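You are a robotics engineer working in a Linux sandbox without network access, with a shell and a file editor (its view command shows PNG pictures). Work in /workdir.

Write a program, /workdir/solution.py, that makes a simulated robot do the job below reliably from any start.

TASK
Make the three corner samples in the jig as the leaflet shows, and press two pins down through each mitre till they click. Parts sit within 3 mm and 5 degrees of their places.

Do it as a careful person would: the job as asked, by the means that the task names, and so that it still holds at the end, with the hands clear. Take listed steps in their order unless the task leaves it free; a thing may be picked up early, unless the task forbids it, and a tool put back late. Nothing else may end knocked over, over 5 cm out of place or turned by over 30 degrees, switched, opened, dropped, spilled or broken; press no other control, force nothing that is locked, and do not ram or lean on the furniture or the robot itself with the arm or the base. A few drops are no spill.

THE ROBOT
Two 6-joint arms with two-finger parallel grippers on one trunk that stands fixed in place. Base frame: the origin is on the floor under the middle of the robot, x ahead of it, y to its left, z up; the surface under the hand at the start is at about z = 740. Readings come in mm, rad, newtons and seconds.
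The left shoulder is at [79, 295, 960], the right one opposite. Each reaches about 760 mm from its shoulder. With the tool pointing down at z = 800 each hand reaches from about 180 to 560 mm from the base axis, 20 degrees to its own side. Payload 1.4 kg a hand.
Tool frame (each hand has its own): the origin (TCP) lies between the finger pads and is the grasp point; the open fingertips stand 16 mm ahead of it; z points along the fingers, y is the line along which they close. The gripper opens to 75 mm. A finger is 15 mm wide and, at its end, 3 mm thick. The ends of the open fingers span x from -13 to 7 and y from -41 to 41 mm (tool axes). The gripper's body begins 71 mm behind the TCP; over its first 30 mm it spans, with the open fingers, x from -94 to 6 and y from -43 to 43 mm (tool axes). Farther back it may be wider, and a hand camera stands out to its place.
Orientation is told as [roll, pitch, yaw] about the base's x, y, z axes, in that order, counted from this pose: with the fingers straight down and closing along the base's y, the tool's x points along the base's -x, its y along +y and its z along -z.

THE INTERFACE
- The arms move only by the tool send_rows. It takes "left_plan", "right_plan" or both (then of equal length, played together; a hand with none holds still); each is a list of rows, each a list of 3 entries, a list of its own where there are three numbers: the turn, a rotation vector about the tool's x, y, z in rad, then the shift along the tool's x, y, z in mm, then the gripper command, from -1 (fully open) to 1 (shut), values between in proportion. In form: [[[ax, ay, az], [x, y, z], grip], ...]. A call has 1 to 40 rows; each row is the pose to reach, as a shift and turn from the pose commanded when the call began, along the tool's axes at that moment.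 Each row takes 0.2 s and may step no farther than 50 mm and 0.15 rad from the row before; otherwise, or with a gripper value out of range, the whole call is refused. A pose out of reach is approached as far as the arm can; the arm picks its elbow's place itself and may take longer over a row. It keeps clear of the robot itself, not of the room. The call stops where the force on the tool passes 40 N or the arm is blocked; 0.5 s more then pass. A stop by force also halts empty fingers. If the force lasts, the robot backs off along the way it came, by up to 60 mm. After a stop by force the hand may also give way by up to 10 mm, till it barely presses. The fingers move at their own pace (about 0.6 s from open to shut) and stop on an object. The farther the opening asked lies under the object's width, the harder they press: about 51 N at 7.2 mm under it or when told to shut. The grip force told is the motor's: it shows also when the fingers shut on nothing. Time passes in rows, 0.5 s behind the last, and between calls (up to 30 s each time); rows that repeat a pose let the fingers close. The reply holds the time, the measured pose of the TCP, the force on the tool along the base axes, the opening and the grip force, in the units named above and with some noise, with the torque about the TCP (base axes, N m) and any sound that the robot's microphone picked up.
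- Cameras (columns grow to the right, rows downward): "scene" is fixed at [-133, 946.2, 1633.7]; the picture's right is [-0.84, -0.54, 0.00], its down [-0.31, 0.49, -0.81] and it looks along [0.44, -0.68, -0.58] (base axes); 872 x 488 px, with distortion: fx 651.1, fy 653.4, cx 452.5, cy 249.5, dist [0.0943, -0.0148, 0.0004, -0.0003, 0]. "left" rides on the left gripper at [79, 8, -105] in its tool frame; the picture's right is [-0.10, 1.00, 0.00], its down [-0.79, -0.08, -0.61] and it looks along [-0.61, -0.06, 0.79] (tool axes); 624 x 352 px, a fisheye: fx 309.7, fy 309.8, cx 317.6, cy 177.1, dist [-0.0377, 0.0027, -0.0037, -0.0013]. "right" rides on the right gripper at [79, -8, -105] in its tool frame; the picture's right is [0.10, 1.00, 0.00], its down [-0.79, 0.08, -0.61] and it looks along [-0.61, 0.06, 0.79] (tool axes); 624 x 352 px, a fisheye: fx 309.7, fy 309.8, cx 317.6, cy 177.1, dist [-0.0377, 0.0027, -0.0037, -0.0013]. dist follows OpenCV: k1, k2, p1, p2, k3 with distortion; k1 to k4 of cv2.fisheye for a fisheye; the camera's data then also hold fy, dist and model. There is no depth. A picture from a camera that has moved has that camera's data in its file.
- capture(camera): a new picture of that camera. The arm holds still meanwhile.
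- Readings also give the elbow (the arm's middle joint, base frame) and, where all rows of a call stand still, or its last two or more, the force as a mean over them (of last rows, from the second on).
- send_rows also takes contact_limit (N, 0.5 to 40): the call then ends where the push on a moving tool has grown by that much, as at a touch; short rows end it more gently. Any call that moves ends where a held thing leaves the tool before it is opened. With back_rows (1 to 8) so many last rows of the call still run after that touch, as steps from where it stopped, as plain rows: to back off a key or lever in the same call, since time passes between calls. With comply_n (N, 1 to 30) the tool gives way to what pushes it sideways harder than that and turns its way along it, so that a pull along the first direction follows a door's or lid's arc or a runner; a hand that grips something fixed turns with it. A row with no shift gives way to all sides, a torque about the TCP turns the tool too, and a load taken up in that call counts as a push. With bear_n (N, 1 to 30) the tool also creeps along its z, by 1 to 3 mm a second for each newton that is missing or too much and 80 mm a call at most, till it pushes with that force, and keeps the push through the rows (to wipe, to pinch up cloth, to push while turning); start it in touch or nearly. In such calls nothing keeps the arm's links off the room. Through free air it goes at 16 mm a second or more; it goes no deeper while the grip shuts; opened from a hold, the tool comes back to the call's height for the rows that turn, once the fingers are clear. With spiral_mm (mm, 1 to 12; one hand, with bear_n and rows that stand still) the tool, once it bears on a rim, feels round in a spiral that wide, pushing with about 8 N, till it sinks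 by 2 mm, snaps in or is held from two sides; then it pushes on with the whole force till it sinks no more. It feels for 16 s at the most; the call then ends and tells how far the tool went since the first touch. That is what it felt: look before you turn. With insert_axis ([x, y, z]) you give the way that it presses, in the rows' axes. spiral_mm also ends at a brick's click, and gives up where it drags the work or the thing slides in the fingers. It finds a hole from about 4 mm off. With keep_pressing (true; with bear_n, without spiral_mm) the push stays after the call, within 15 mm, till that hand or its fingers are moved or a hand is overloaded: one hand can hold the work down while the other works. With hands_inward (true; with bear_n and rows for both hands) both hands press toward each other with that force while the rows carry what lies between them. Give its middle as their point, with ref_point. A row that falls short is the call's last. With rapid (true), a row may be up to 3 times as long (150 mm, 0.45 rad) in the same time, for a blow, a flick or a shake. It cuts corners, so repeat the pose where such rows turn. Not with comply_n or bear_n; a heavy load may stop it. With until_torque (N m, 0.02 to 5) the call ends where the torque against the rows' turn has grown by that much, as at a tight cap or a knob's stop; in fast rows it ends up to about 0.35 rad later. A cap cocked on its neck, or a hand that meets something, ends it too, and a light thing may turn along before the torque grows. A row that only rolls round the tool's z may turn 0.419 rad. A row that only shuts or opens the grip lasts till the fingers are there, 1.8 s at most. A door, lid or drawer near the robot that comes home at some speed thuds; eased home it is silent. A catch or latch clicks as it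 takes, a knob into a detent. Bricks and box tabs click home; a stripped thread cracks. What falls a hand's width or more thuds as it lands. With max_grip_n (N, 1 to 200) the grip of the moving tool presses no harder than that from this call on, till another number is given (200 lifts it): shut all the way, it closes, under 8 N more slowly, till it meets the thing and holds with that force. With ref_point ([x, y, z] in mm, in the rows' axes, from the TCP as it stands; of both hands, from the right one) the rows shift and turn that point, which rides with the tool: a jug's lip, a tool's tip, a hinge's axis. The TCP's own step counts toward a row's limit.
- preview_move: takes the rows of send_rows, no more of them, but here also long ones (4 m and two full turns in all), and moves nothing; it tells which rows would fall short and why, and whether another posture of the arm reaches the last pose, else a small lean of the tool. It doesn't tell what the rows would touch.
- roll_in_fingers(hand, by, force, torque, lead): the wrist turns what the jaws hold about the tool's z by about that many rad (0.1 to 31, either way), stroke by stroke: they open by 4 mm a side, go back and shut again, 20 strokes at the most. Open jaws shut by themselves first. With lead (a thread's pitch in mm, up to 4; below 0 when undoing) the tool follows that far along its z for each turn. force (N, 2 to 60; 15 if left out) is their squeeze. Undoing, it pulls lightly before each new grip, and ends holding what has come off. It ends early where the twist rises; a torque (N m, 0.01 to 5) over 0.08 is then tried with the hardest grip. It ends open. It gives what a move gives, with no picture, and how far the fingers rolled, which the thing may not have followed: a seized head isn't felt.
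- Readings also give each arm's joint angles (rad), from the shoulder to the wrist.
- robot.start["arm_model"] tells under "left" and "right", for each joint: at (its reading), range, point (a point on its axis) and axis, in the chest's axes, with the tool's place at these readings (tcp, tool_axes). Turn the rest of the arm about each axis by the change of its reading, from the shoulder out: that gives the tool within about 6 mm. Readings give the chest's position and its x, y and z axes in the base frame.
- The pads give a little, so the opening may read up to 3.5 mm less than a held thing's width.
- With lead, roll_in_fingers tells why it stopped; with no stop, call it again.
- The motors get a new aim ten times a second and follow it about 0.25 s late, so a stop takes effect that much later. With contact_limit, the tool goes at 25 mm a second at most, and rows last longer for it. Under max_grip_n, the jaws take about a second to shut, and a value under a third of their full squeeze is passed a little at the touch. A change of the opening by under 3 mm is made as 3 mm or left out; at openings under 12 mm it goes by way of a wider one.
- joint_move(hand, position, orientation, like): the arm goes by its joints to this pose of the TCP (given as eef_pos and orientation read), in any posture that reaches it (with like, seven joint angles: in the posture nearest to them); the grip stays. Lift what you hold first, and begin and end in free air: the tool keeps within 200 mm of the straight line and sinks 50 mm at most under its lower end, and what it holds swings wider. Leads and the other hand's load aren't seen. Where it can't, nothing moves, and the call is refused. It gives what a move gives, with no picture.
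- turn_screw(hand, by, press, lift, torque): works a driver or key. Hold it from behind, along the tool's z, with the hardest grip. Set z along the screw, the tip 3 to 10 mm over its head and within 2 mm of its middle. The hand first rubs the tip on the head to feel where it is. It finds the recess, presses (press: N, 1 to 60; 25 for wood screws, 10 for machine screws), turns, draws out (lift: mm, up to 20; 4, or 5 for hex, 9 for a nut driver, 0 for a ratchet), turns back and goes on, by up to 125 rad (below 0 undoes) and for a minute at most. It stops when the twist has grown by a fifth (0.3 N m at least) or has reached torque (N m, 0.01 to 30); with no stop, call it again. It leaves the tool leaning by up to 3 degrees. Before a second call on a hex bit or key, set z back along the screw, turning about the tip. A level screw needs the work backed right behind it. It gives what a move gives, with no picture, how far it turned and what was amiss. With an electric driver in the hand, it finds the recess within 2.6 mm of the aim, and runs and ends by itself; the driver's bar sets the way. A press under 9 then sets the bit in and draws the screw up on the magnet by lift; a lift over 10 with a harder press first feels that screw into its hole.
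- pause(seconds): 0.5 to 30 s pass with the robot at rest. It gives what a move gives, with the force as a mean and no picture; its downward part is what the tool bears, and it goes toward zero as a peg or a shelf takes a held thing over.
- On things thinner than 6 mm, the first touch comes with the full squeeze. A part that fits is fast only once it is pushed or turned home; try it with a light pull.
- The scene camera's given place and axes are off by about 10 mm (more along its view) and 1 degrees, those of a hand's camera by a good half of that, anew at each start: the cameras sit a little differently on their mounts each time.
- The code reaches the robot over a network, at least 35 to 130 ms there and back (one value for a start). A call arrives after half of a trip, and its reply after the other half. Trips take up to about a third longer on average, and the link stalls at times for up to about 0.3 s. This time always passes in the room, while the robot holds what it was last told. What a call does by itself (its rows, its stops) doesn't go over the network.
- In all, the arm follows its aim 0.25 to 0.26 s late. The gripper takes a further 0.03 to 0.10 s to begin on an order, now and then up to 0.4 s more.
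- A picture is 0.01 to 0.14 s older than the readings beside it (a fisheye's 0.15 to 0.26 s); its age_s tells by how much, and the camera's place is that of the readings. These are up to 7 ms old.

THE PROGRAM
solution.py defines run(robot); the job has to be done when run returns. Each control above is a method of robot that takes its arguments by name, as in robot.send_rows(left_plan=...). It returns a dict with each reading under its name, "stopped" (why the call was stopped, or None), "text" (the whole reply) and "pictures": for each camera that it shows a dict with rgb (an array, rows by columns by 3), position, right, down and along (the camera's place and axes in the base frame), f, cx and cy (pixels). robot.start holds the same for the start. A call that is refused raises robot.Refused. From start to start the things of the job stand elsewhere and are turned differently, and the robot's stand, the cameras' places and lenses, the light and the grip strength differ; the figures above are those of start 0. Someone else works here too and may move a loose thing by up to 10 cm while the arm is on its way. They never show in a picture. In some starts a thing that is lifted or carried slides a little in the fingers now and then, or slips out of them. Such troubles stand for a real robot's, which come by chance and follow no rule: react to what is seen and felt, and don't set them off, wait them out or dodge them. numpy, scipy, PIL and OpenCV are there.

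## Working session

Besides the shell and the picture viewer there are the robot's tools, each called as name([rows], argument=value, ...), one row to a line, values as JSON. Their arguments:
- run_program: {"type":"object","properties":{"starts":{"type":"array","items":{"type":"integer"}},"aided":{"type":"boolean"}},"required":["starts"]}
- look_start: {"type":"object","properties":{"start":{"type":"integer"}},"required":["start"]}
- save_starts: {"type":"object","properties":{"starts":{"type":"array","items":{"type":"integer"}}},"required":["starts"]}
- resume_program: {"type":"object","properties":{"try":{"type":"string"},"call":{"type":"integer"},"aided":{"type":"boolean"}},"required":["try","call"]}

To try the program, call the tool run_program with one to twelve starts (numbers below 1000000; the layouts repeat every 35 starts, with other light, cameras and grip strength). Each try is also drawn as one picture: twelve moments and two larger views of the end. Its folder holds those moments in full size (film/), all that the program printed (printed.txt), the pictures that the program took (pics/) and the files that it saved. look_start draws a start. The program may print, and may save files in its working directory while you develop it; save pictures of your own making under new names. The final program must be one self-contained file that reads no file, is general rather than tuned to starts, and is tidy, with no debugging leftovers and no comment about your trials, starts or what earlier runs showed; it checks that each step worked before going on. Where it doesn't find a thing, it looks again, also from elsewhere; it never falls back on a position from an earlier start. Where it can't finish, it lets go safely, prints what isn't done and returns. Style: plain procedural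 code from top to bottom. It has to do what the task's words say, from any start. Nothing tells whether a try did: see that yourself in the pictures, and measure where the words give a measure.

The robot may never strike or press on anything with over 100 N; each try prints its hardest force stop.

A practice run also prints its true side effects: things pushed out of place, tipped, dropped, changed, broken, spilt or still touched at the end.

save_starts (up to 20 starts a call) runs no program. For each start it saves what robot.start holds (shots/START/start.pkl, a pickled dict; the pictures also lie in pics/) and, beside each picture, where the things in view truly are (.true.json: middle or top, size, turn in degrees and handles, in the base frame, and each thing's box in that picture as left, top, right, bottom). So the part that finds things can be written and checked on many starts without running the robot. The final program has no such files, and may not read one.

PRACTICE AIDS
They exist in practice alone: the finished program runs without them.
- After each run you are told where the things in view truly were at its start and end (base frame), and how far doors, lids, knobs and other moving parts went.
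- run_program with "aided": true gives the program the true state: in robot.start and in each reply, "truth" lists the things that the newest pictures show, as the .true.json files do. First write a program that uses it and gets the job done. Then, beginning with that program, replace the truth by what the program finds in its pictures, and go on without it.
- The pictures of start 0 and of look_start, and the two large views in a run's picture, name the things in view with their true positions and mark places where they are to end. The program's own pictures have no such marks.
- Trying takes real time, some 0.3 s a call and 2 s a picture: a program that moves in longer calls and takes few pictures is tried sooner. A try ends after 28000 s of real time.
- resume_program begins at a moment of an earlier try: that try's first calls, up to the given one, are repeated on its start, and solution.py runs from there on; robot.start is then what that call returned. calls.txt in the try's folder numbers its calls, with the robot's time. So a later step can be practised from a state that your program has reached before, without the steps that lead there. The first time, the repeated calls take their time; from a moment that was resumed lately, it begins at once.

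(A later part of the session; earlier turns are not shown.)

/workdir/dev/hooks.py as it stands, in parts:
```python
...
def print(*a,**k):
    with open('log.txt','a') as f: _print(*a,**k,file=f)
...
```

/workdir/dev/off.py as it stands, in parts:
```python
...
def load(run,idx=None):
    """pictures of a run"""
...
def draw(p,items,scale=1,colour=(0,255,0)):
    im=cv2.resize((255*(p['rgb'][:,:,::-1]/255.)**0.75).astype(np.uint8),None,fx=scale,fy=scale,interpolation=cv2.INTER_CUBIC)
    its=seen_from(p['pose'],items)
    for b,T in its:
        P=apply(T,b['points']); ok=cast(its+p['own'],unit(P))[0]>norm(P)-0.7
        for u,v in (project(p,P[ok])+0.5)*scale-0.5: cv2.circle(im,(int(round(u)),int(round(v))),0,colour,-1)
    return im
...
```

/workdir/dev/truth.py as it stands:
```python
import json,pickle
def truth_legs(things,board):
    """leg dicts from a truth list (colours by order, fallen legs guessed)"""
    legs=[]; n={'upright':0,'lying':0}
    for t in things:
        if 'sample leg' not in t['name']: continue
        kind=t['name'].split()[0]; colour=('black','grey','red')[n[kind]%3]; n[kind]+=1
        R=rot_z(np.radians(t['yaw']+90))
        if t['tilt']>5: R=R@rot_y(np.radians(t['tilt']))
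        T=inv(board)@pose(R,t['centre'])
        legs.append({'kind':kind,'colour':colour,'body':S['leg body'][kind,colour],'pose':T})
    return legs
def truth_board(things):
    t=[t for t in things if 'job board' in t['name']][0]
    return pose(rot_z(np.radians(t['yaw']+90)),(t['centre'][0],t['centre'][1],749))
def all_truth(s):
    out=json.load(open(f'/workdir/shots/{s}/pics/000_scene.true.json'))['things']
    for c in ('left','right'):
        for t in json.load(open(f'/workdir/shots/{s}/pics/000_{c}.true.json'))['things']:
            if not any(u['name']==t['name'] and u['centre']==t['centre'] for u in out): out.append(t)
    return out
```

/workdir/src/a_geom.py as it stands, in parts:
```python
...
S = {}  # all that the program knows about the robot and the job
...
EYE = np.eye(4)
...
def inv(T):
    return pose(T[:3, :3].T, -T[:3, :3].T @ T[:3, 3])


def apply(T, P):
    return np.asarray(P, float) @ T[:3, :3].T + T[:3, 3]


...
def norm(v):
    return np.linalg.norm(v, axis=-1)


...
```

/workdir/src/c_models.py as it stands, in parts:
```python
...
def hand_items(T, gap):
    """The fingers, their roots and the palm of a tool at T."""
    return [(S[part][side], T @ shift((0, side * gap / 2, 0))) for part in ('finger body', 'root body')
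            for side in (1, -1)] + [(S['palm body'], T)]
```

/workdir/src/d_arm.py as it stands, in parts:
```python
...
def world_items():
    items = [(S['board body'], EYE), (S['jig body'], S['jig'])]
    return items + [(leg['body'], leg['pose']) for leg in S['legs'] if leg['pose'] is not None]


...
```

```bash
cd /workdir && for f in runs/04[69]_*/log.txt runs/050_*/log.txt; do python - "$f" <<'EOF'
import sys,re
f=sys.argv[1]; L=open(f).read().split('\n'); out=[]
for i,l in enumerate(L):
    if l.startswith('  lean'):
        g=lambda s:(re.search(r'true \[(.*?)\] y(-?\d+) t(\d+)',s) or [0,'','','?'])
        d=[x for x in L[:i] if x.startswith('  down')][-1]
        out.append('%s:%s>%s>%s>%s'%(d.split()[2],g(l)[3],g(L[i+1])[3],g(L[i+2])[3],g(L[i+3])[3])+'(g%s)'%L[i+1].split()[1])
if out: print(f[5:-8],' '.join(out))
EOF
done
```

```text
046_start353 8:9>13>0>0(g21.2) 8:8>11>3>0(g21.2) 6:5>1>0>0(g21.2)
046_start357 0:3>0>0>0(g21.1) 8:9>11>0>0(g22.1) 6:6>0>0>0(g22.1)
046_start362 20:20>22>17>37(g22.0) 8:9>0>0>0(g21.0) 8:8>12>0>0(g21.0) 8:8>11>6>0(g21.0)
046_start364 11:11>8>9>0(g21.0) 8:8>12>0>0(g21.0)
046_start366 8:8>11>0>0(g21.9) 6:6>0>0>0(g21.9) 8:9>9>0>0(g21.1)
046_start383 0:3>0>0>0(g21.0) 6:6>0>0>0(g22.1)
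046_start385 0:2>0>3>0(g21.0) 6:8>0>0>0(g21.0) 6:6>0>0>0(g21.0)
046_start389 8:11>13>1>0(g21.2) 8:8>3>0>0(g21.2) 8:8>12>0>0(g22.0)
046_start390 0:0>0>0>0(g21.1)
046_start393 0:1>0>0>0(g21.0)
046_start396 8:8>12>0>0(g22.0) 8:8>11>3>0(g21.1) 8:8>14>0>0(g22.0)
046_start398 11:11>17>16>39(g21.1) 8:9>1>0>0(g22.0) 8:9>11>8>0(g21.0) 14:13>14>1>0(g21.1)
049_start421 6:5>0>0>0(g22.0)
049_start426 8:9>13>0>0(g20.9) 6:7>10>0>0(g21.1) 8:9>13>0>0(g22.0)
049_start429 6:7>0>2>0(g22.0) 0:1>0>3>0(g22.0) 0:1>0>0>0(g21.2)
049_start430 8:8>10>7>0(g22.0) 6:6>0>1>1(g22.0)
049_start434 11:13>25>23>19(g21.1) 8:8>7>6>0(g21.1) 8:9>12>1>0(g21.1) 8:9>14>6>0(g22.1)
049_start435 0:4>0>0>0(g21.1)
049_start437 0:1>0>0>0(g21.2) 0:2>0>0>0(g20.9)
049_start439 8:9>12>0>0(g21.3) 0:3>0>0>0(g21.0)
049_start440 8:9>11>0>0(g21.3) 8:9>13>0>0(g21.1) 8:8>0>0>0(g21.1)
050_start456 6:6>0>1>0(g22.0)
050_start473 28:28>36>22>39(g21.1) 8:9>18>20>10(g21.1) 8:9>20>18>37(g21.2) 8:8>0>0>0(g21.2) 6:6>0>2>0(g21.1)
050_start476 6:7>11>0>0(g22.0)
050_start477 6:6>0>0>0(g21.8) 6:6>0>0>0(g21.1) 8:8>12>1>0(g21.1)
050_start479 0:2>0>0>0(g21.1) 6:6>0>1>0(g21.1)
050_start480 0:1>0>0>0(g21.2) 0:0>0>0>0(g21.2) 6:6>1>0>0(g21.2)
050_start482 6:5>1>0>0(g21.0) 0:0>0>2>0(g21.0)
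050_start484 8:9>10>1>0(g21.2) 6:6>10>0>0(g20.9) 8:9>12>5>0(g22.0)
050_start486 17:18>18>18>39(g21.1) 8:9>0>0>0(g21.1) 8:8>5>0>0(g21.1) 6:6>10>0>0(g21.1)
050_start487 6:6>0>1>1(g21.1)
050_start489 8:9>12>5>0(g20.9) 8:9>0>0>0(g21.2) 6:6>0>0>0(g21.2)
```

```bash
cd /workdir && sed -n '/lying black t 1397/,/other destination/p' runs/050_start473/log.txt | cut -c1-170 | head -24; cat > t139.py <<'EOF'
import pickle,sys,numpy as np
np.set_printoptions(precision=3,suppress=True,linewidth=220)
run,a,b=sys.argv[1],int(sys.argv[2]),int(sys.argv[3])
for s in pickle.load(open(f'runs/{run}/sends.pkl','rb')):
    hand,who,n,aim0,q0,aim,q,pic,tag,force=s
    if a<=pic<=b: print(pic,hand[0],who[:7].ljust(7),'%2d'%n,'q',q,'q-aim',((q-aim)*1e3).round().astype(int),'dq',((q-q0)*1e3).round().astype(int),force.round(1))
EOF
python t139.py 050_start473 177 180 | head -50
```

```text
lying black t 1397 left n1 c10.6 w18 skew0.0 from [-122.  175.   34.] [ 0.31  0.56 -0.77] to [ 55. 132. 122.] [ 0.15 -0.64 -0.75] seat5.2
  leg 173 0.63 136 [ 0.5  1.1 -0.5  1.1 -6.1  0.1]
  leg 174 0.58 87 [ 0.2  0.5 -0.4  5.8 -5.   3.8]
  gap 17.2 [-0.2  1.2 -0.5  1.6  0.1  0.1]
  slid? 0.38 0.44
  grasp 175 0.38 58 [-0.7 -0.1 -2.5  3.9  7.4  1.4]
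  grasp 176 0.43 56 [ 0.3 -0.1 -0.8 -0.2 -6.3  0.8]
  grasp 177 0.37 57 [-0.1 -0.1  0.3  2.3  1.7 -1.2]
  above [  3.7   0.4   9.3  -5.4 -18.8   0.7]
  down tilt 11 lift 6.8 [ 7.56 -0.41  6.61] [-1.6  0.4  1.7] | true [0 2 6] y0 t12 
  down tilt 11 lift 6.8 [ 6.26 -1.21  6.19] [-2.5  1.3  3. ] | true [-1  2  6] y0 t12 
  down tilt 11 lift 6.8 [ 6.12 -0.74  5.44] [0.2 1.3 2.9] | true [-1  2  6] y0 t12 
  grasp 178 0.40 57 [-0.  -0.  -0.1 -5.  -6.6 -1.5]
  grasp 179 0.35 49 [-0.1 -0.   0.4  1.4  7.4 -0.2]
  above [  5.5   0.4  10.5  -8.2 -34.5   5.6]
  down tilt 11 lift 6.8 [ 8.04 -0.27  8.89] [-0.2 -0.3  1.4] | true [-2  3  6] y0 t12 
  down tilt 11 lift 6.8 [6.03 0.6  7.2 ] [2.2 0.  1. ] | true [-2  4  6] y0 t12 
  down tilt 11 lift 6.8 [5.35 0.03 6.1 ] [-1.7  0.   0.8] | true [-2  3  6] y0 t12 
  grasp 180 0.44 61 [ 0.2  0.  -0.6 -1.3 -9.8 -0.6]
  grasp 181 0.38 59 [-0.2  0.   0.3  0.3  1.  -1.8]
  above [  4.6  -0.4  10.   -5.4 -32.    3.8]
  down tilt 11 lift 6.8 [ 8.1  -0.95 11.34] [ 0.  -0.2  2.3] | true [-3  3  8] y0 t12 
  down tilt 11 lift 6.8 [ 7.57  0.66 10.25] [0.4 0.1 0.4] | true [-3  4  8] y1 t12 
  down tilt 11 lift 6.8 [ 8.2   0.34 11.17] [0.  0.5 0.7] | true [-3  4  8] y1 t12 
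177 l follow   2 q [ 0.157  1.071  0.707  1.143  0.924 -1.386] q-aim [  0  11  -4  -1   9 -10] dq [  0 -14  39 -51  -8   1] [ 2.2 -0.6 -0.8]
177 l settle   1 q [ 0.157  1.06   0.733  1.121  0.924 -1.386] q-aim [  0  -8   4 -22   0   0] dq [  0 -10  26 -22   0   0] [3.7 0.  1.8]
177 l settle   1 q [ 0.157  1.059  0.738  1.118  0.923 -1.38 ] q-aim [  0   1 -14  -3  -1  -8] dq [ 0 -1  5 -3 -1  6] [2.  0.4 0.6]
177 l settle   1 q [ 0.157  1.055  0.75   1.106  0.923 -1.37 ] q-aim [  0  -2  -5 -12 -15  -3] dq [  0  -4  12 -12   0  10] [ 1.  -0.1  1.6]
177 l settle   1 q [ 0.157  1.055  0.749  1.105  0.923 -1.376] q-aim [  0   2   2 -24   0  10] dq [ 0  0  0 -1  0 -6] [-1.5 -0.3  0.4]
177 l settle   1 q [ 0.157  1.057  0.744  1.106  0.923 -1.375] q-aim [  0   3  -3 -26 -15   1] dq [ 0  1 -5  1  0  1] [ 2.8 -0.6 -0.1]
177 l settle   1 q [ 0.157  1.059  0.74   1.111  0.923 -1.381] q-aim [  0 -20  -2 -28   0   7] dq [ 0  2 -4  5  0 -6] [0.9 0.4 1.3]
177 l settle   1 q [ 0.157  1.062  0.734  1.115  0.923 -1.381] q-aim [  0 -18  -5 -31   0   0] dq [ 0  4 -7  4  0  0] [-0.7 -0.3  0.9]
177 l settle   1 q [ 0.157  1.071  0.719  1.13   0.923 -1.381] q-aim [  0 -13 -13 -24   0   0] dq [  0   9 -15  15   0   0] [-2.9 -0.5  0.4]
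177 l follow   3 q [ 0.157  1.072  0.731  1.102  0.923 -1.385] q-aim [  0 -24 -16  -5 -13  -4] dq [  0   1  12 -28   0  -4] [-1.6  0.4  1.7]
177 l shake   11 q [ 0.157  1.073  0.731  1.106  0.921 -1.384] q-aim [ -2 -11 -17 -35  -9  -8] dq [ 0  1  0  4 -2  0] [-2.5  1.3  3. ]
177 l shake   11 q [ 0.157  1.073  0.735  1.103  0.919 -1.385] q-aim [  0 -12 -13 -43 -15  -8] dq [ 0  0  4 -2 -2  0] [0.2 1.3 2.9]
177 l ease     1 q [ 0.157  1.076  0.724  1.107  0.918 -1.386] q-aim [ 0  6 -9  3 -1 -1] dq [  0   4 -11   3  -1  -1] [-0.9 -0.5 -0.7]
177 l follow   3 q [ 0.157  1.09   0.686  1.137  0.918 -1.386] q-aim [  0 -12  30 -34   0   0] dq [  0  14 -38  30   0   0] [ 0.9  0.1 -1.4]
177 l follow   5 q [ 0.165  0.843  1.061  0.987  0.927 -1.368] q-aim [ -9 -10  38 -24  -9  -6] dq [   8 -247  375 -150   10   18] [ 0.1  0.4 -0.4]
178 l follow   5 q [ 0.157  1.111  0.634  1.233  0.933 -1.385] q-aim [  7  -4  -8  19 -11  11] dq [  -8  270 -433  248    6  -18] [ 0.4  0.3 -0.2]
179 l follow   2 q [ 0.157  1.064  0.724  1.129  0.927 -1.389] q-aim [  0  -2  12 -25  12   7] dq [   0  -47   91 -104   -7   -3] [-3.1 -0.2 -0.5]
179 l settle   1 q [ 0.157  1.072  0.71   1.14   0.926 -1.389] q-aim [  0 -19 -12 -16  15   0] dq [  0   8 -14  10   0   0] [-1.9  0.3  0.9]
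179 l settle   1 q [ 0.157  1.071  0.714  1.139  0.926 -1.389] q-aim [  0 -29   6 -31   0   0] dq [ 0 -1  4 -1  0  0] [0.  1.  1.6]
179 l settle   1 q [ 0.157  1.063  0.742  1.108  0.92  -1.381] q-aim [  0  -6   3 -31   9  -6] dq [  0  -8  27 -31  -6   8] [2.  0.2 1. ]
179 l settle   1 q [ 0.157  1.062  0.742  1.108  0.922 -1.381] q-aim [  0   1   3 -31 -12   0] dq [ 0 -1  1  0  3  0] [-0.6 -0.7 -1.1]
179 l settle   1 q [ 0.157  1.055  0.755  1.102  0.922 -1.381] q-aim [  0  -4  15 -41   0   0] dq [ 0 -6 13 -6  0  0] [-0.6  0.2  0. ]
179 l settle   1 q [ 0.157  1.055  0.752  1.103  0.922 -1.381] q-aim [  0   2   0 -31   0   0] dq [ 0  0 -2  1  0  0] [ 1.5 -0.2  0. ]
179 l settle   1 q [ 0.157  1.054  0.759  1.099  0.922 -1.381] q-aim [  0 -24   9 -42   0   0] dq [ 0 -2  7 -4  0  0] [ 2.2 -0.3  1.5]
179 l settle   1 q [ 0.157  1.059  0.746  1.107  0.922 -1.381] q-aim [  0   7 -12 -29   0   0] dq [  0   5 -14   8   0   0] [-1.8 -0.4 -0.4]
179 l follow   3 q [ 0.157  1.071  0.732  1.11   0.922 -1.391] q-aim [  0 -34   5 -29 -13   2] dq [  0  13 -14   4   0 -11] [-0.2 -0.3  1.4]
179 l shake   11 q [ 0.157  1.069  0.737  1.11   0.927 -1.389] q-aim [ -2 -14 -12 -39  -2  -5] dq [ 0 -3  5  0  4  3] [2.2 0.  1. ]
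179 l shake   11 q [ 0.157  1.067  0.745  1.104  0.924 -1.388] q-aim [ -4 -13  -8 -44  -4  -7] dq [ 0 -2  8 -7 -3  0] [-1.7  0.   0.8]
179 l ease     1 q [ 0.157  1.068  0.737  1.104  0.924 -1.388] q-aim [ 0  4 -6  0  0  0] dq [ 0  2 -8  0  0  0] [-1.7  0.   0.3]
179 l follow   3 q [ 0.157  1.084  0.694  1.139  0.924 -1.388] q-aim [  0  -7  15 -25 -12   0] dq [  0  16 -43  35   0   0] [-0.7 -0.4 -0.4]
179 l follow   5 q [ 0.167  0.864  1.033  1.006  0.924 -1.373] q-aim [ -6   0  36 -17   0  -7] dq [  10 -220  339 -133    0   15] [-0.   0.2 -0.4]
180 l follow   5 q [ 0.163  1.124  0.63   1.242  0.94  -1.389] q-aim [ 10  13 -30  29  -8   7] dq [  -4  264 -411  239   16  -16] [3.5 0.1 0.2]
```

```bash
cd /workdir && cat > t140.py <<'EOF'
exec(open('dev/off.py').read())
run=sys.argv[1]; idx=list(map(int,sys.argv[2].split(',')))
pics=load(run,idx); ims=[]
th=[t for f in sorted(glob.glob(f'runs/{run}/c0[01]*.pkl')) for t in pickle.load(open(f,'rb'))['truth'] or []]; B=inv(truth_board(th))
for p in pics:
    d=p['d']
    for l,(k,c,T) in zip(S['legs'],d['legs']): l['pose']=T
    s='%d %s s%.2f due %d loc %d q2 %.2f tool %s'%(p['n'],d['hand'][0],p['fit']['score'],p['fit']['due'],p['located'],d['q'][2],p['tool'][:3,3].round(1))
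    items=world_items()
    if d['holds']:
        H=p['tool']@d['grasp']; ts=[apply(B,t['centre']) for t in d['truth'] if d['holds'][0] in t['name']]; c=min(ts,key=lambda c:norm(c-H[:3,3]))
        s+=' held est-true %s'%(H[:3,3]-c).round(1); items=items+[(S['leg body'][d['holds']],H)]
    print(s)
    p['own']=p['own'][:len(hand_items(EYE,20))]
    ims.append(draw(p,items,1))
ims+=[ims[0]*0]*(len(ims)%2)
cv2.imwrite('tmp/o.png',np.vstack([np.hstack(ims[k:k+2]) for k in range(0,len(ims),2)][:3]))
EOF
python t140.py 050_start473 $(seq -s, 170 183); python t140.py 050_start473 175,176,177,179 >/dev/null
```

```text
170 r s0.54 due 81 loc 1 q2 0.85 tool [ 131.7 -376.8   53.4] held est-true [-0.7  0.2  0.2]
171 r s0.48 due 210 loc 1 q2 1.39 tool [-122.4  184.1   56.6] held est-true [-0.1 -2.  -0.4]
172 r s0.50 due 230 loc 1 q2 1.62 tool [-133.3  153.2   60.3]
173 l s0.56 due 322 loc 1 q2 1.77 tool [-131.2  151.1   64.4]
174 l s0.49 due 262 loc 1 q2 1.83 tool [-123.8  168.9   42.3]
175 l s0.53 due 261 loc 1 q2 1.82 tool [-118.3  177.5   57.5] held est-true [ 2.   2.3 -3.8]
176 l s0.63 due 484 loc 1 q2 1.02 tool [ 24.  132.7 141.7] held est-true [ 0.2 -0.7 -1. ]
177 l s0.65 due 478 loc 1 q2 0.67 tool [ 55.6 133.3 135.7] held est-true [-0.2 -0.2 -1.7]
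178 l s0.70 due 449 loc 1 q2 1.07 tool [ 19.4 133.  137.5] held est-true [-5.7  1.1 -8. ]
179 l s0.70 due 447 loc 1 q2 0.63 tool [ 60.3 133.3 140.3] held est-true [ 1.4  0.7 -1.2]
180 l s0.58 due 481 loc 1 q2 1.04 tool [ 25.7 131.1 140.6] held est-true [ 0.7 -0.  -1. ]
181 l s0.64 due 435 loc 1 q2 0.63 tool [ 57.3 131.6 132.1] held est-true [5.  0.4 4.7]
182 l s0.70 due 487 loc 1 q2 1.03 tool [ 24.3 131.  140. ] held est-true [ 1.3  0.3 -0.5]
183 l s0.70 due 435 loc 1 q2 0.63 tool [ 54.8 131.7 132.5] held est-true [1.6 0.6 0.1]
```

View /workdir/tmp/o.png

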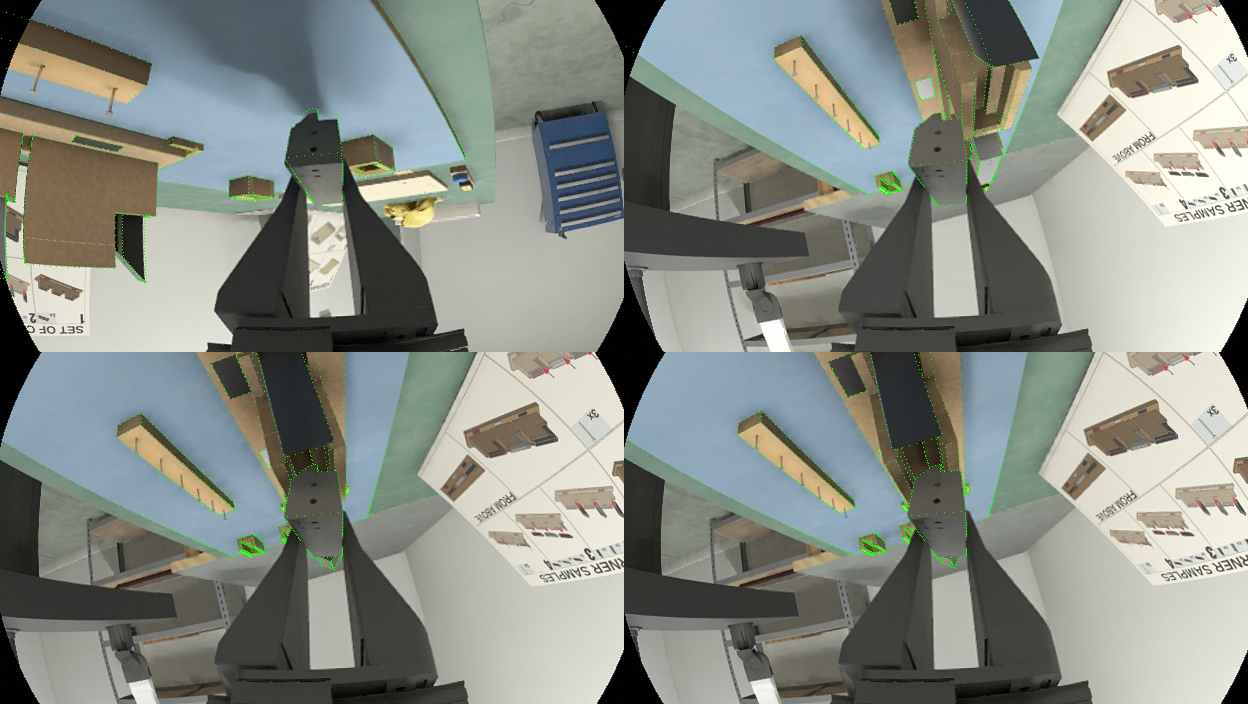

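```bash
cd /workdir; ls; tail -5 tmp/reg_new.txt; tail -5 tmp/reg_old.txt; wc -l src/*.py
```

```text
L
build.py
cz.py
dev
exp
fallback_048.py
k0.py
k1.py
k2.py
k3.py
lg
lst.py
mont.py
mp.py
ov.py
oz.py
pics
pl.py
pl2.py
pv
pz.py
runs
shots
solution.py
src
src_bak24
src_bak25
src_bak31
src_bak33
src_bak34
src_bak37
src_bak39
src_bak40
src_bak41
src_bak42
src_bak43
src_bak44
src_bak45
start0
t1.py
t10.py
t100.py
t101.py
t102.py
t103.py
t104.py
t105.py
t106.py
t107.py
t108.py
t109.py
t11.py
t110.py
t111.py
t112.py
t12.py
t120.py
t121.py
t122.py
t123.py
t124.py
t125.py
t126.py
t127.py
t128.py
t129.py
t13.py
t130.py
t131.py
t132.py
t133.py
t134.py
t135.py
t136.py
t137.py
t138.py
t139.py
t140.py
t2.py
t20.py
t21.py
t22.py
t23.py
t24.py
t25.py
t26.py
t27.py
t28.py
t29.py
t3.py
t30.py
t31.py
t32.py
t4.py
t40.py
t41.py
t42.py
t5.py
t50.py
t51.py
t52.py
t53.py
t54.py
t55.py
t56.py
t57.py
t58.py
t59.py
t6.py
t60.py
t61.py
t62.py
t63.py
t64.py
t65.py
t66.py
t67.py
t68.py
t69.py
t7.py
t70.py
t71.py
t72.py
t73.py
t74.py
t75.py
t76.py
t77.py
t78.py
t79.py
t8.py
t80.py
t81.py
t82.py
t83.py
t84.py
t85.py
t86.py
t87.py
t88.py
t89.py
t9.py
t90.py
t91.py
t92.py
t93.py
t94.py
t95.py
t96.py
t97.py
t98.py
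t99.py
tg.py
tmp
tr.py
up.py
v
zz.py
443 14 ur[-186 258  41] ug[138 377 50] ub[-73 339 50] lr[ -40 -392  15] lg[-125 -188  15] lb[ 126 -382  15] | rest 1.03
443 19 ur- | rest 0.51
443 50 ug[-23 236 50] | rest 0.69
448 14 ur[160 369 50] ug[-123 160  50] ub[ 95 228 50] lr[-127 -55  15] lg[-154 -250  15] lb[ -61 -169  15] | rest 1.06
448 55 lg- | rest 0.90
443 14 ur[-186 258  41] ug[138 377 50] ub[-73 339 50] lr[ -40 -392  15] lg[-125 -188  15] lb[ 126 -382  15] | rest 1.03
443 19 ur- | rest 0.57
443 50 ug[-23 236 50] | rest 0.70
448 14 ur[160 369 50] ug[-123 160  50] ub[ 95 228 50] lr[-127 -55  15] lg[-154 -250  15] lb[ -61 -169  15] | rest 1.06
448 55 lg- | rest 0.90
   167 src/a_geom.py
   209 src/b_vision.py
   106 src/c_models.py
   366 src/d_arm.py
   368 src/e_plan.py
   350 src/f_find.py
   306 src/g_legs.py
   397 src/h_pins.py
   377 src/i_loose.py
    47 src/j_run.py
  2693 total
```

```bash
cd /workdir; cat src/g_legs.py
```

```text
# ---------------------------------------------------------------- handling the legs

def fit_leg(leg, T, pictures, spread, reaches):
    """Refines a leg's pose T in located pictures; spread is its doubt along and about the board's axes."""
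    others = [item for item in world_items() if item[0] is not leg['body']]
    backdrops = [seen_from(picture['pose'], others) + picture['own'] for picture in pictures]
    axes = np.kron(np.eye(2), T[:3, :3])

    def views(X):
        return [(picture, seen_from(picture['pose'], [(leg['body'], X)]) + backdrop, (0,))
                for picture, backdrop in zip(pictures, backdrops)]

    return refine(T, views, axes.T @ firmness(*spread) @ axes, reaches)


def fit_grasp(hand, picture, grasp):
    """Refines the held leg's pose in the tool's frame."""
    arm = S[hand]
    backdrop = seen_from(picture['pose'], world_items()) + seen_from(arm['mount'], hand_items(EYE, arm['gap']))
    axes = np.kron(np.eye(2), grasp[:3, :3])

    def views(X):
        return [(picture, seen_from(arm['mount'], [(arm['holds']['body'], X)]) + backdrop, (0,))]

    return refine(grasp, views, axes.T @ firmness(2, 0.4, 2, 0.01, 0.04, 0.01) @ axes, (10, 5, 3))


def still_held(hand, strained=False):
    """Tells whether the leg is still in the fingers, and measures how it sits there: it may have slid."""
    arm = S[hand]
    if arm['gap'] < 10:
        note('  LOST', arm['gap'], extra())
        arm['holds']['last seen'], arm['holds'] = tool_now(hand)[:3, 3], None
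        return False
    picture = look(hand, strained)
    fit = fit_grasp(hand, picture, arm['grasp'])
    if fit['score'] < 0.85 * arm['grasp score'] or norm(offset(fit['pose'], arm['grasp']) / np.repeat([2.5, 0.05], 3)) > 1:
        slid = [fit_grasp(hand, picture, shift((x, 0, z)) @ turned_about(PAD, (0, turn, 0)) @ arm['grasp'])
                for x, z, turn in grid([-8, 0, 8], [-4, 5], [-0.2, 0, 0.2])]
        note('  slid?', '%.2f' % fit['score'], '%.2f' % max(other['score'] for other in slid))
        fit = max([fit] + slid, key=lambda other: other['score'] + 0.06 * (other is fit))
    note('  grasp', DEV['n'], '%.2f %d' % (fit['score'], fit['due']), mm(offset(fit['pose'], arm['grasp'])))
    if fit['score'] > 0.2:
        arm['grasp'], arm['grasp score'] = fit['pose'], fit['score']
    return True


def between_pads(grasp):
    """A leg's pose in the tool's frame, once the pads have squared and centred it."""
    k = np.abs(grasp[1, :3]).argmax()
    grasp = turned_about(PAD, np.cross(grasp[:3, k] * np.sign(grasp[1, k]), (0, 1, 0))) @ grasp
    return shift((0, -grasp[1, 3], 0)) @ grasp


def back_off(hand):
    T = tool_now(hand)
    return slide_to(hand, T @ BACK_OFF) or slide_to(hand, T @ shift((0, 0, -25)))


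def pick(leg, move, fresh):
    """Grips a leg and lifts it. If it isn't there, its pose is forgotten; a fresh pose outweighs a poor close view."""
    hand, arm = move['hand'], S[move['hand']]
    arm['opening'], leg['last seen'] = move['width'] + move['from']['spread'], leg['pose'][:3, 3]
    T = tools_at(move['from'], move['grasp'])
    move_to(hand, T @ BACK_OFF)
    for _ in range(2):
        fit = fit_leg(leg, leg['pose'], [look(hand)], (3, 3, 0.3, 0.01, 0.01, 0.08), (12, 6, 3))
        note('  leg', DEV['n'], '%.2f %d' % (fit['score'], fit['due']), mm(offset(fit['pose'], leg['pose'])))
        if fit['score'] > 0.27:
            leg['pose'] = fit['pose']
        elif fit['score'] < 0.17 and not fresh:
            slide_to(hand, T @ BACK_OFF)
            leg['pose'] = None
            return False
        T = tools_at(dict(move['from'], pose=leg['pose']), move['grasp'])
        slide_to(hand, T @ shift((0, 0, -14)))
    slide_to(hand, T)
    settle(hand, T, PAD, (1.5, 1.2, 0.03), 6)
    grasp, leg['pose'] = inv(tool_now(hand)) @ leg['pose'], None
    set_gap(hand, 0.0)
    note('  gap', arm['gap'], mm(offset(tool_now(hand), T)))
    if abs(arm['gap'] - move['width'] + 1) > 3.5:
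        S['failed'].append(T)
        set_gap(hand, move['width'] + move['from']['spread'])
        back_off(hand)
        return False
    arm.update({'holds': leg, 'grasp': between_pads(grasp), 'grasp score': 0.4, 'width': move['width']})
    slide_to(hand, shift(move['from']['way'][0]) @ T)
    return still_held(hand)


def carry_to(hand, T):
    return slide_to(hand, T @ inv(S[hand]['grasp']))


def held_pose(hand):
    return tool_now(hand) @ S[hand]['grasp']


def leading(hand, point, force):
    """How far the joints' aims have to lead for a point of the tool to push with that force."""
    return board_jacobian(hand, point)[:3].T @ force / STIFFNESS * 1.13e-3


def shake(hand, point, miss, force):
    """Presses a point of the tool down lightly and urges it to all sides with a force, most of all against its miss."""
    arm = S[hand]
    sink = np.linalg.solve(board_jacobian(hand, point), [0, 0, -1, 0, 0, 0]) * [0, 1, 1, 0, 0, 0]
    middle = arm['q'] + leading(hand, point, np.r_[np.clip(-0.35 * miss[:2], -1.2, 1.2), -1.5])
    middle += friction_lead(hand, np.sign(sink) * (np.abs(sink) > 0.0007))
    circle = [middle + leading(hand, point, [-force * np.cos(a), force * np.sin(a), 0]) for a in np.arange(9) * np.pi / 4]
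    send(hand, [middle] + circle + [middle])


def hover(hand, T, point, within):
    """Brings the held leg to T, with most care for one point of it."""
    carry_to(hand, T)
    settle(hand, T @ inv(S[hand]['grasp']), apply(S[hand]['grasp'], point), (within, 1.5, 0.015), 8)


def enter_pocket(hand, place, aside):
    """Leads the held upright's foot into its pocket. Tells whether it will slide home when it is let go."""
    home, foot = seat(S[hand]['holds']), (0, 0, -50)
    hover(hand, shift((aside - 0.5, 0.5, 49)) @ home, foot, 0.8)
    carry_to(hand, shift((aside - 0.5, 0, 36)) @ home)
    for force in (1.5, 1.5, 2.5, 2.5, 0):
        miss = apply(held_pose(hand), foot) - apply(home, foot)
        note('  foot', miss, S[hand]['force'], legtruth(hand))
        if miss[2] < 39.3:
            carry_to(hand, place['pose'])
            break
        if force:
            shake(hand, apply(S[hand]['grasp'], foot), miss - (aside, 0, 0), force)
    grasp = S[hand]['grasp']
    if S[hand]['gap'] > 10 and still_held(hand, True) and norm(offset(S[hand]['grasp'], grasp) / np.repeat([5, 0.09], 3)) > 1:
        return False
    return miss[2] < 39.3 or miss[2] < 43.2 and norm(miss[:2]) < 4


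def enter_channel(hand, place, aside):
    """Lowers the held lying leg into its channel, or onto the near edge of it. Tells whether it got there."""
    foot, goal = (0, 0, -9), shift((aside / 2, 0, 0)) @ place['pose']
    lift = goal[2, 3] - seat(S[hand]['holds'])[2, 3]
    hover(hand, shift((0, 1, max(14 - lift, 4.5))) @ goal, foot, 0.6)
    note('  above', mm(offset(held_pose(hand), goal)))
    carry_to(hand, shift((0, 0.5, -1.5)) @ goal)
    for force in (1.5, 1.5, 0):
        miss = apply(held_pose(hand), foot) - apply(goal, foot)
        note('  down', 'tilt %.0f lift %.1f' % (np.degrees(place['tilt']), lift), miss, S[hand]['force'], legtruth(hand))
        if miss[2] < 2 and miss[0] < 2:
            return True
        if force:
            shake(hand, apply(S[hand]['grasp'], foot), miss, force)
    return miss[2] + lift < 11 and abs(miss[0]) < 4


def tip_in(hand):
    """Barely frees a lying leg that leans in its channel, and strokes its top upright with the nearer finger's tip."""
    arm = S[hand]
    set_gap(hand, arm['width'] + 3.7)
    note('  free', arm['gap'], legtruth(hand))
    T, elbow = tool_now(hand), min(arm['q'][2], 0.9)
    tip = np.array([0.3 - 6.2 * np.sign(T[2, 0]), -np.sign(T[0, 1]) * arm['gap'] / 2, 16])
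    for x, z in ((-9.3, 112.5), (-8.5, 120)):
        goal = apply(S['jig'], (JIG_X + x, apply(T, tip)[1], z))
        tools = [pose(rot_y(-more) @ T[:3, :3], goal) @ shift(-tip) for more in np.arange(0, 0.2, 0.015)]
        tool = next((tool for tool in tools if joints_toward(hand, tool)[2] > elbow), tools[-1])
        follow(hand, between(hand, arm['q'], joints_toward(hand, tool), 2.5))
        note('  tip', apply(T, tip) - (JIG_X, 0, 0), apply(tool_now(hand), tip) - (JIG_X, 0, 0), legtruth(hand))


def seat_guesses(leg):
    """Poses in which a leg may be left in its seat or stuck above it."""
    if leg['kind'] == 'upright':
        stuck = [seat(leg) @ turned_about((0, 0, -50), (0, tilt, 0)) for tilt in (-0.17, 0.17)]
        return [shift(lift * UP) @ seat(leg) for lift in range(0, 43, 7)] + [shift(38 * UP) @ T for T in stuck]
    return [seat(leg) @ pose(rot_y(-tilt), (x, 0, lift))
            for tilt, x, lift in ((0, 0, 0), (0.24, -1.5, 6), (0.42, -2, 5.3), (0.66, -1, 4), (-0.25, 0.4, 1.7), (0, 0, 6))]


def check_seat(leg, pictures):
    """Looks, from more sides while that is unclear, whether the leg is all the way down in its seat, or stuck above it."""
    guesses, leg['pose'] = seat_guesses(leg), seat(leg)
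    for _ in range(3):
        look_for(apply(leg['pose'], LEG_SPOTS[::20] @ LIKE_UPRIGHT[leg['kind']][:3, :3]) * (1, 1, 0) + SAMPLE_TOP * UP, 170, pictures)
        fits = [fit_leg(leg, guess, pictures, (0.3, 0.5, 0.6, 0.008, 0.015, 0.008), (5, 3)) for guess in guesses]
        home = [norm(offset(fit['pose'], guesses[0]) / [2.5, 2.5, 2.2, 0.05, 0.09, 0.05]) < 1 for fit in fits]
        yes, no = [max([fit['score'] for fit, there in zip(fits, home) if there == side], default=0) for side in (True, False)]
        note('  sits', DEV['n'], np.array([fit['score'] for fit in fits]), np.array(home) * 1, mm(offset(fits[0]['pose'], guesses[0])), legtruth(None, leg))
        if max(yes, no) > 0.3 and abs(yes - no) > 0.07:
            break
    leg['seated'] = yes > max(no - 0.03, 0.22)
    leg['pose'] = guesses[0] if leg['seated'] else max(fits, key=lambda fit: fit['score'])['pose'] if no > 0.27 else None


def put(hand, wanted):
    """Sets the held leg down at a place or, where that cannot be done, at a resting place."""
    arm, leg, place = S[hand], S[hand]['holds'], wanted
    for attempt, aside in enumerate((0, 0, -2.5, 2.5, 0, 0)):
        place = destination(hand, place if attempt < 4 else None)
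        if place is None:
            break
        for k, step in enumerate(place['way'][::-1]):
            (slide_to if k else move_to)(hand, shift(step) @ place['pose'] @ inv(arm['grasp']))
            if not still_held(hand):
                return
        if destination(hand, place) is not place:
            continue
        if 'seat' in place:
            reached = (enter_pocket if leg['kind'] == 'upright' else enter_channel)(hand, place, aside)
        else:
            hover(hand, shift(12 * UP) @ place['pose'], (0, 0, -45 * (leg['kind'] == 'upright')), 3)
            carry_to(hand, shift(-1.5 * UP) @ place['pose'])
            reached = held_pose(hand)[2, 3] < place['pose'][2, 3] + 5
        if reached:
            break
        S['failed'].append(tool_now(hand))
        ease(hand)
        carry_to(hand, shift(12 * UP) @ held_pose(hand))
    ease(hand)
    leg['pose'] = held_pose(hand)
    leg['last seen'], arm['holds'] = leg['pose'][:3, 3], None
    if place and 'tilt' in place and leg['pose'][2, 3] > seat(leg)[2, 3] + 2.5:
        note('  lean', legtruth(hand, leg))
        tip_in(hand)
    set_gap(hand, arm['width'] + (place['spread'] if place else 14))
    note('  open', legtruth(hand, leg))
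    back_off(hand)
    if place and 'seat' in place:
        check_seat(leg, [look(hand)])
    else:
        fit = fit_leg(leg, at_rest(leg['pose'], 6), [look(hand)], (3, 3, 0.5, 0.03, 0.03, 0.05), (12, 6, 3))
        note('  rests', DEV['n'], '%.2f %d' % (fit['score'], fit['due']), mm(offset(fit['pose'], leg['pose'])))
        leg['pose'] = at_rest(fit['pose']) if fit['score'] > 0.24 and 'seat' not in wanted else None


def seat_leg(leg):
    """Brings a leg to its seat, by as many moves as that takes."""
    for _ in range(8):
        fresh = leg['pose'] is None
        if fresh and leg['last seen'] is not None and norm((leg['last seen'] - seat(leg)[:3, 3])[:2]) < 45:
            check_seat(leg, [])
        if leg['pose'] is None:
            find_again(leg)
        move = None if leg['pose'] is None or leg['seated'] else plan_move(leg)
        note(leg['kind'], leg['colour'], 't %.0f' % S['reply']['clock'], move and describe(leg, move))
        if move is None:
            return
        park(OTHER[move['hand']])
        if pick(leg, move, fresh):
            put(move['hand'], move['to'])
        if leg['seated']:
            return


def board_has_moved(change):
    """Takes in the board's new pose, told in its old frame. What lies on the table has stayed behind."""
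    S['board'], S['leaflet'] = S['board'] @ change, inv(change) @ S['leaflet']
    for hand in HANDS:
        S[hand]['stand'] = S[hand]['stand'] @ change
    for leg in S['legs']:
        if leg['pose'] is not None and not on_board(leg['pose'][:3, 3]):
            leg['pose'] = inv(change) @ leg['pose']


def draw_board_near():
    """Takes the loose board by its pin strip and draws it a few centimetres nearer."""
    world, place = obstacles(), {'way': [(-40, 0, 0)], 'spread': 14}
    tools = [tool_pose((-59.7, y, 8.5), yaw, pitch) @ shift(-PAD)
             for y, yaw, pitch in grid([0, -40, 40], [np.pi / 2, -np.pi / 2], [-0.3, 0, 0.3, 0.5])]
    choices = [(true_cost(world, dict(place, way=[]), hand, T, 29) + posture_cost(joints_toward(hand, T)) + abs(T[1, 3]) / 40, hand, k)
               for hand in HANDS for k, T in enumerate(tools)]
    cost, hand, k = min(choices)
    note('draw', cost, hand, tools[k][:3, 3], tools[k][:3, 2])
    if cost == np.inf:
        return
    arm, T = S[hand], tools[k]
    park(OTHER[hand])
    arm['opening'] = 43.0
    move_to(hand, T @ BACK_OFF)
    look(hand)
    slide_to(hand, T)
    settle(hand, T, PAD, (1.5, 1.2, 0.03), 6)
    set_gap(hand, 0.0)
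    T, force, come = tool_now(hand), 4.0, 0.0
    while come < 41 and force < 30 and abs(arm['gap'] - 23.5) < 4:
        aim = joints_toward(hand, shift((-come - 3, 0, 0)) @ T) + leading(hand, PAD, (-force, 0, 0))
        if not send(hand, between(hand, arm['aim'], aim + friction_lead(hand, 0), 0.8)):
            break
        before, come = come, (apply(T, PAD) - apply(tool_now(hand), PAD))[0]
        note('  pull', force, come, mm(offset(tool_now(hand), T)), arm['force'])
        force += 1.5 * (come - before < 2) - 1.0 * (come - before > 5)
    send(hand, between(hand, arm['aim'], arm['q'] + friction_lead(hand, 0), 3))
    board_has_moved(shift((apply(tool_now(hand), PAD) - apply(T, PAD)) * (1, 1, 0)))
    set_gap(hand, 43.0)
    back_off(hand)
    rest(hand)
    for _ in range(2):
        expected = tool_now(hand)
        seen = look(hand, True)['tool']
        change = turned_about(seen[:3, 3], offset(expected, seen)[5] * UP)
        change = shift((expected - seen)[:3, 3] * (1, 1, 0)) @ change
        note('  moved', mm(untwist(change)), S['board'][:3, 3])
        board_has_moved(change)
```

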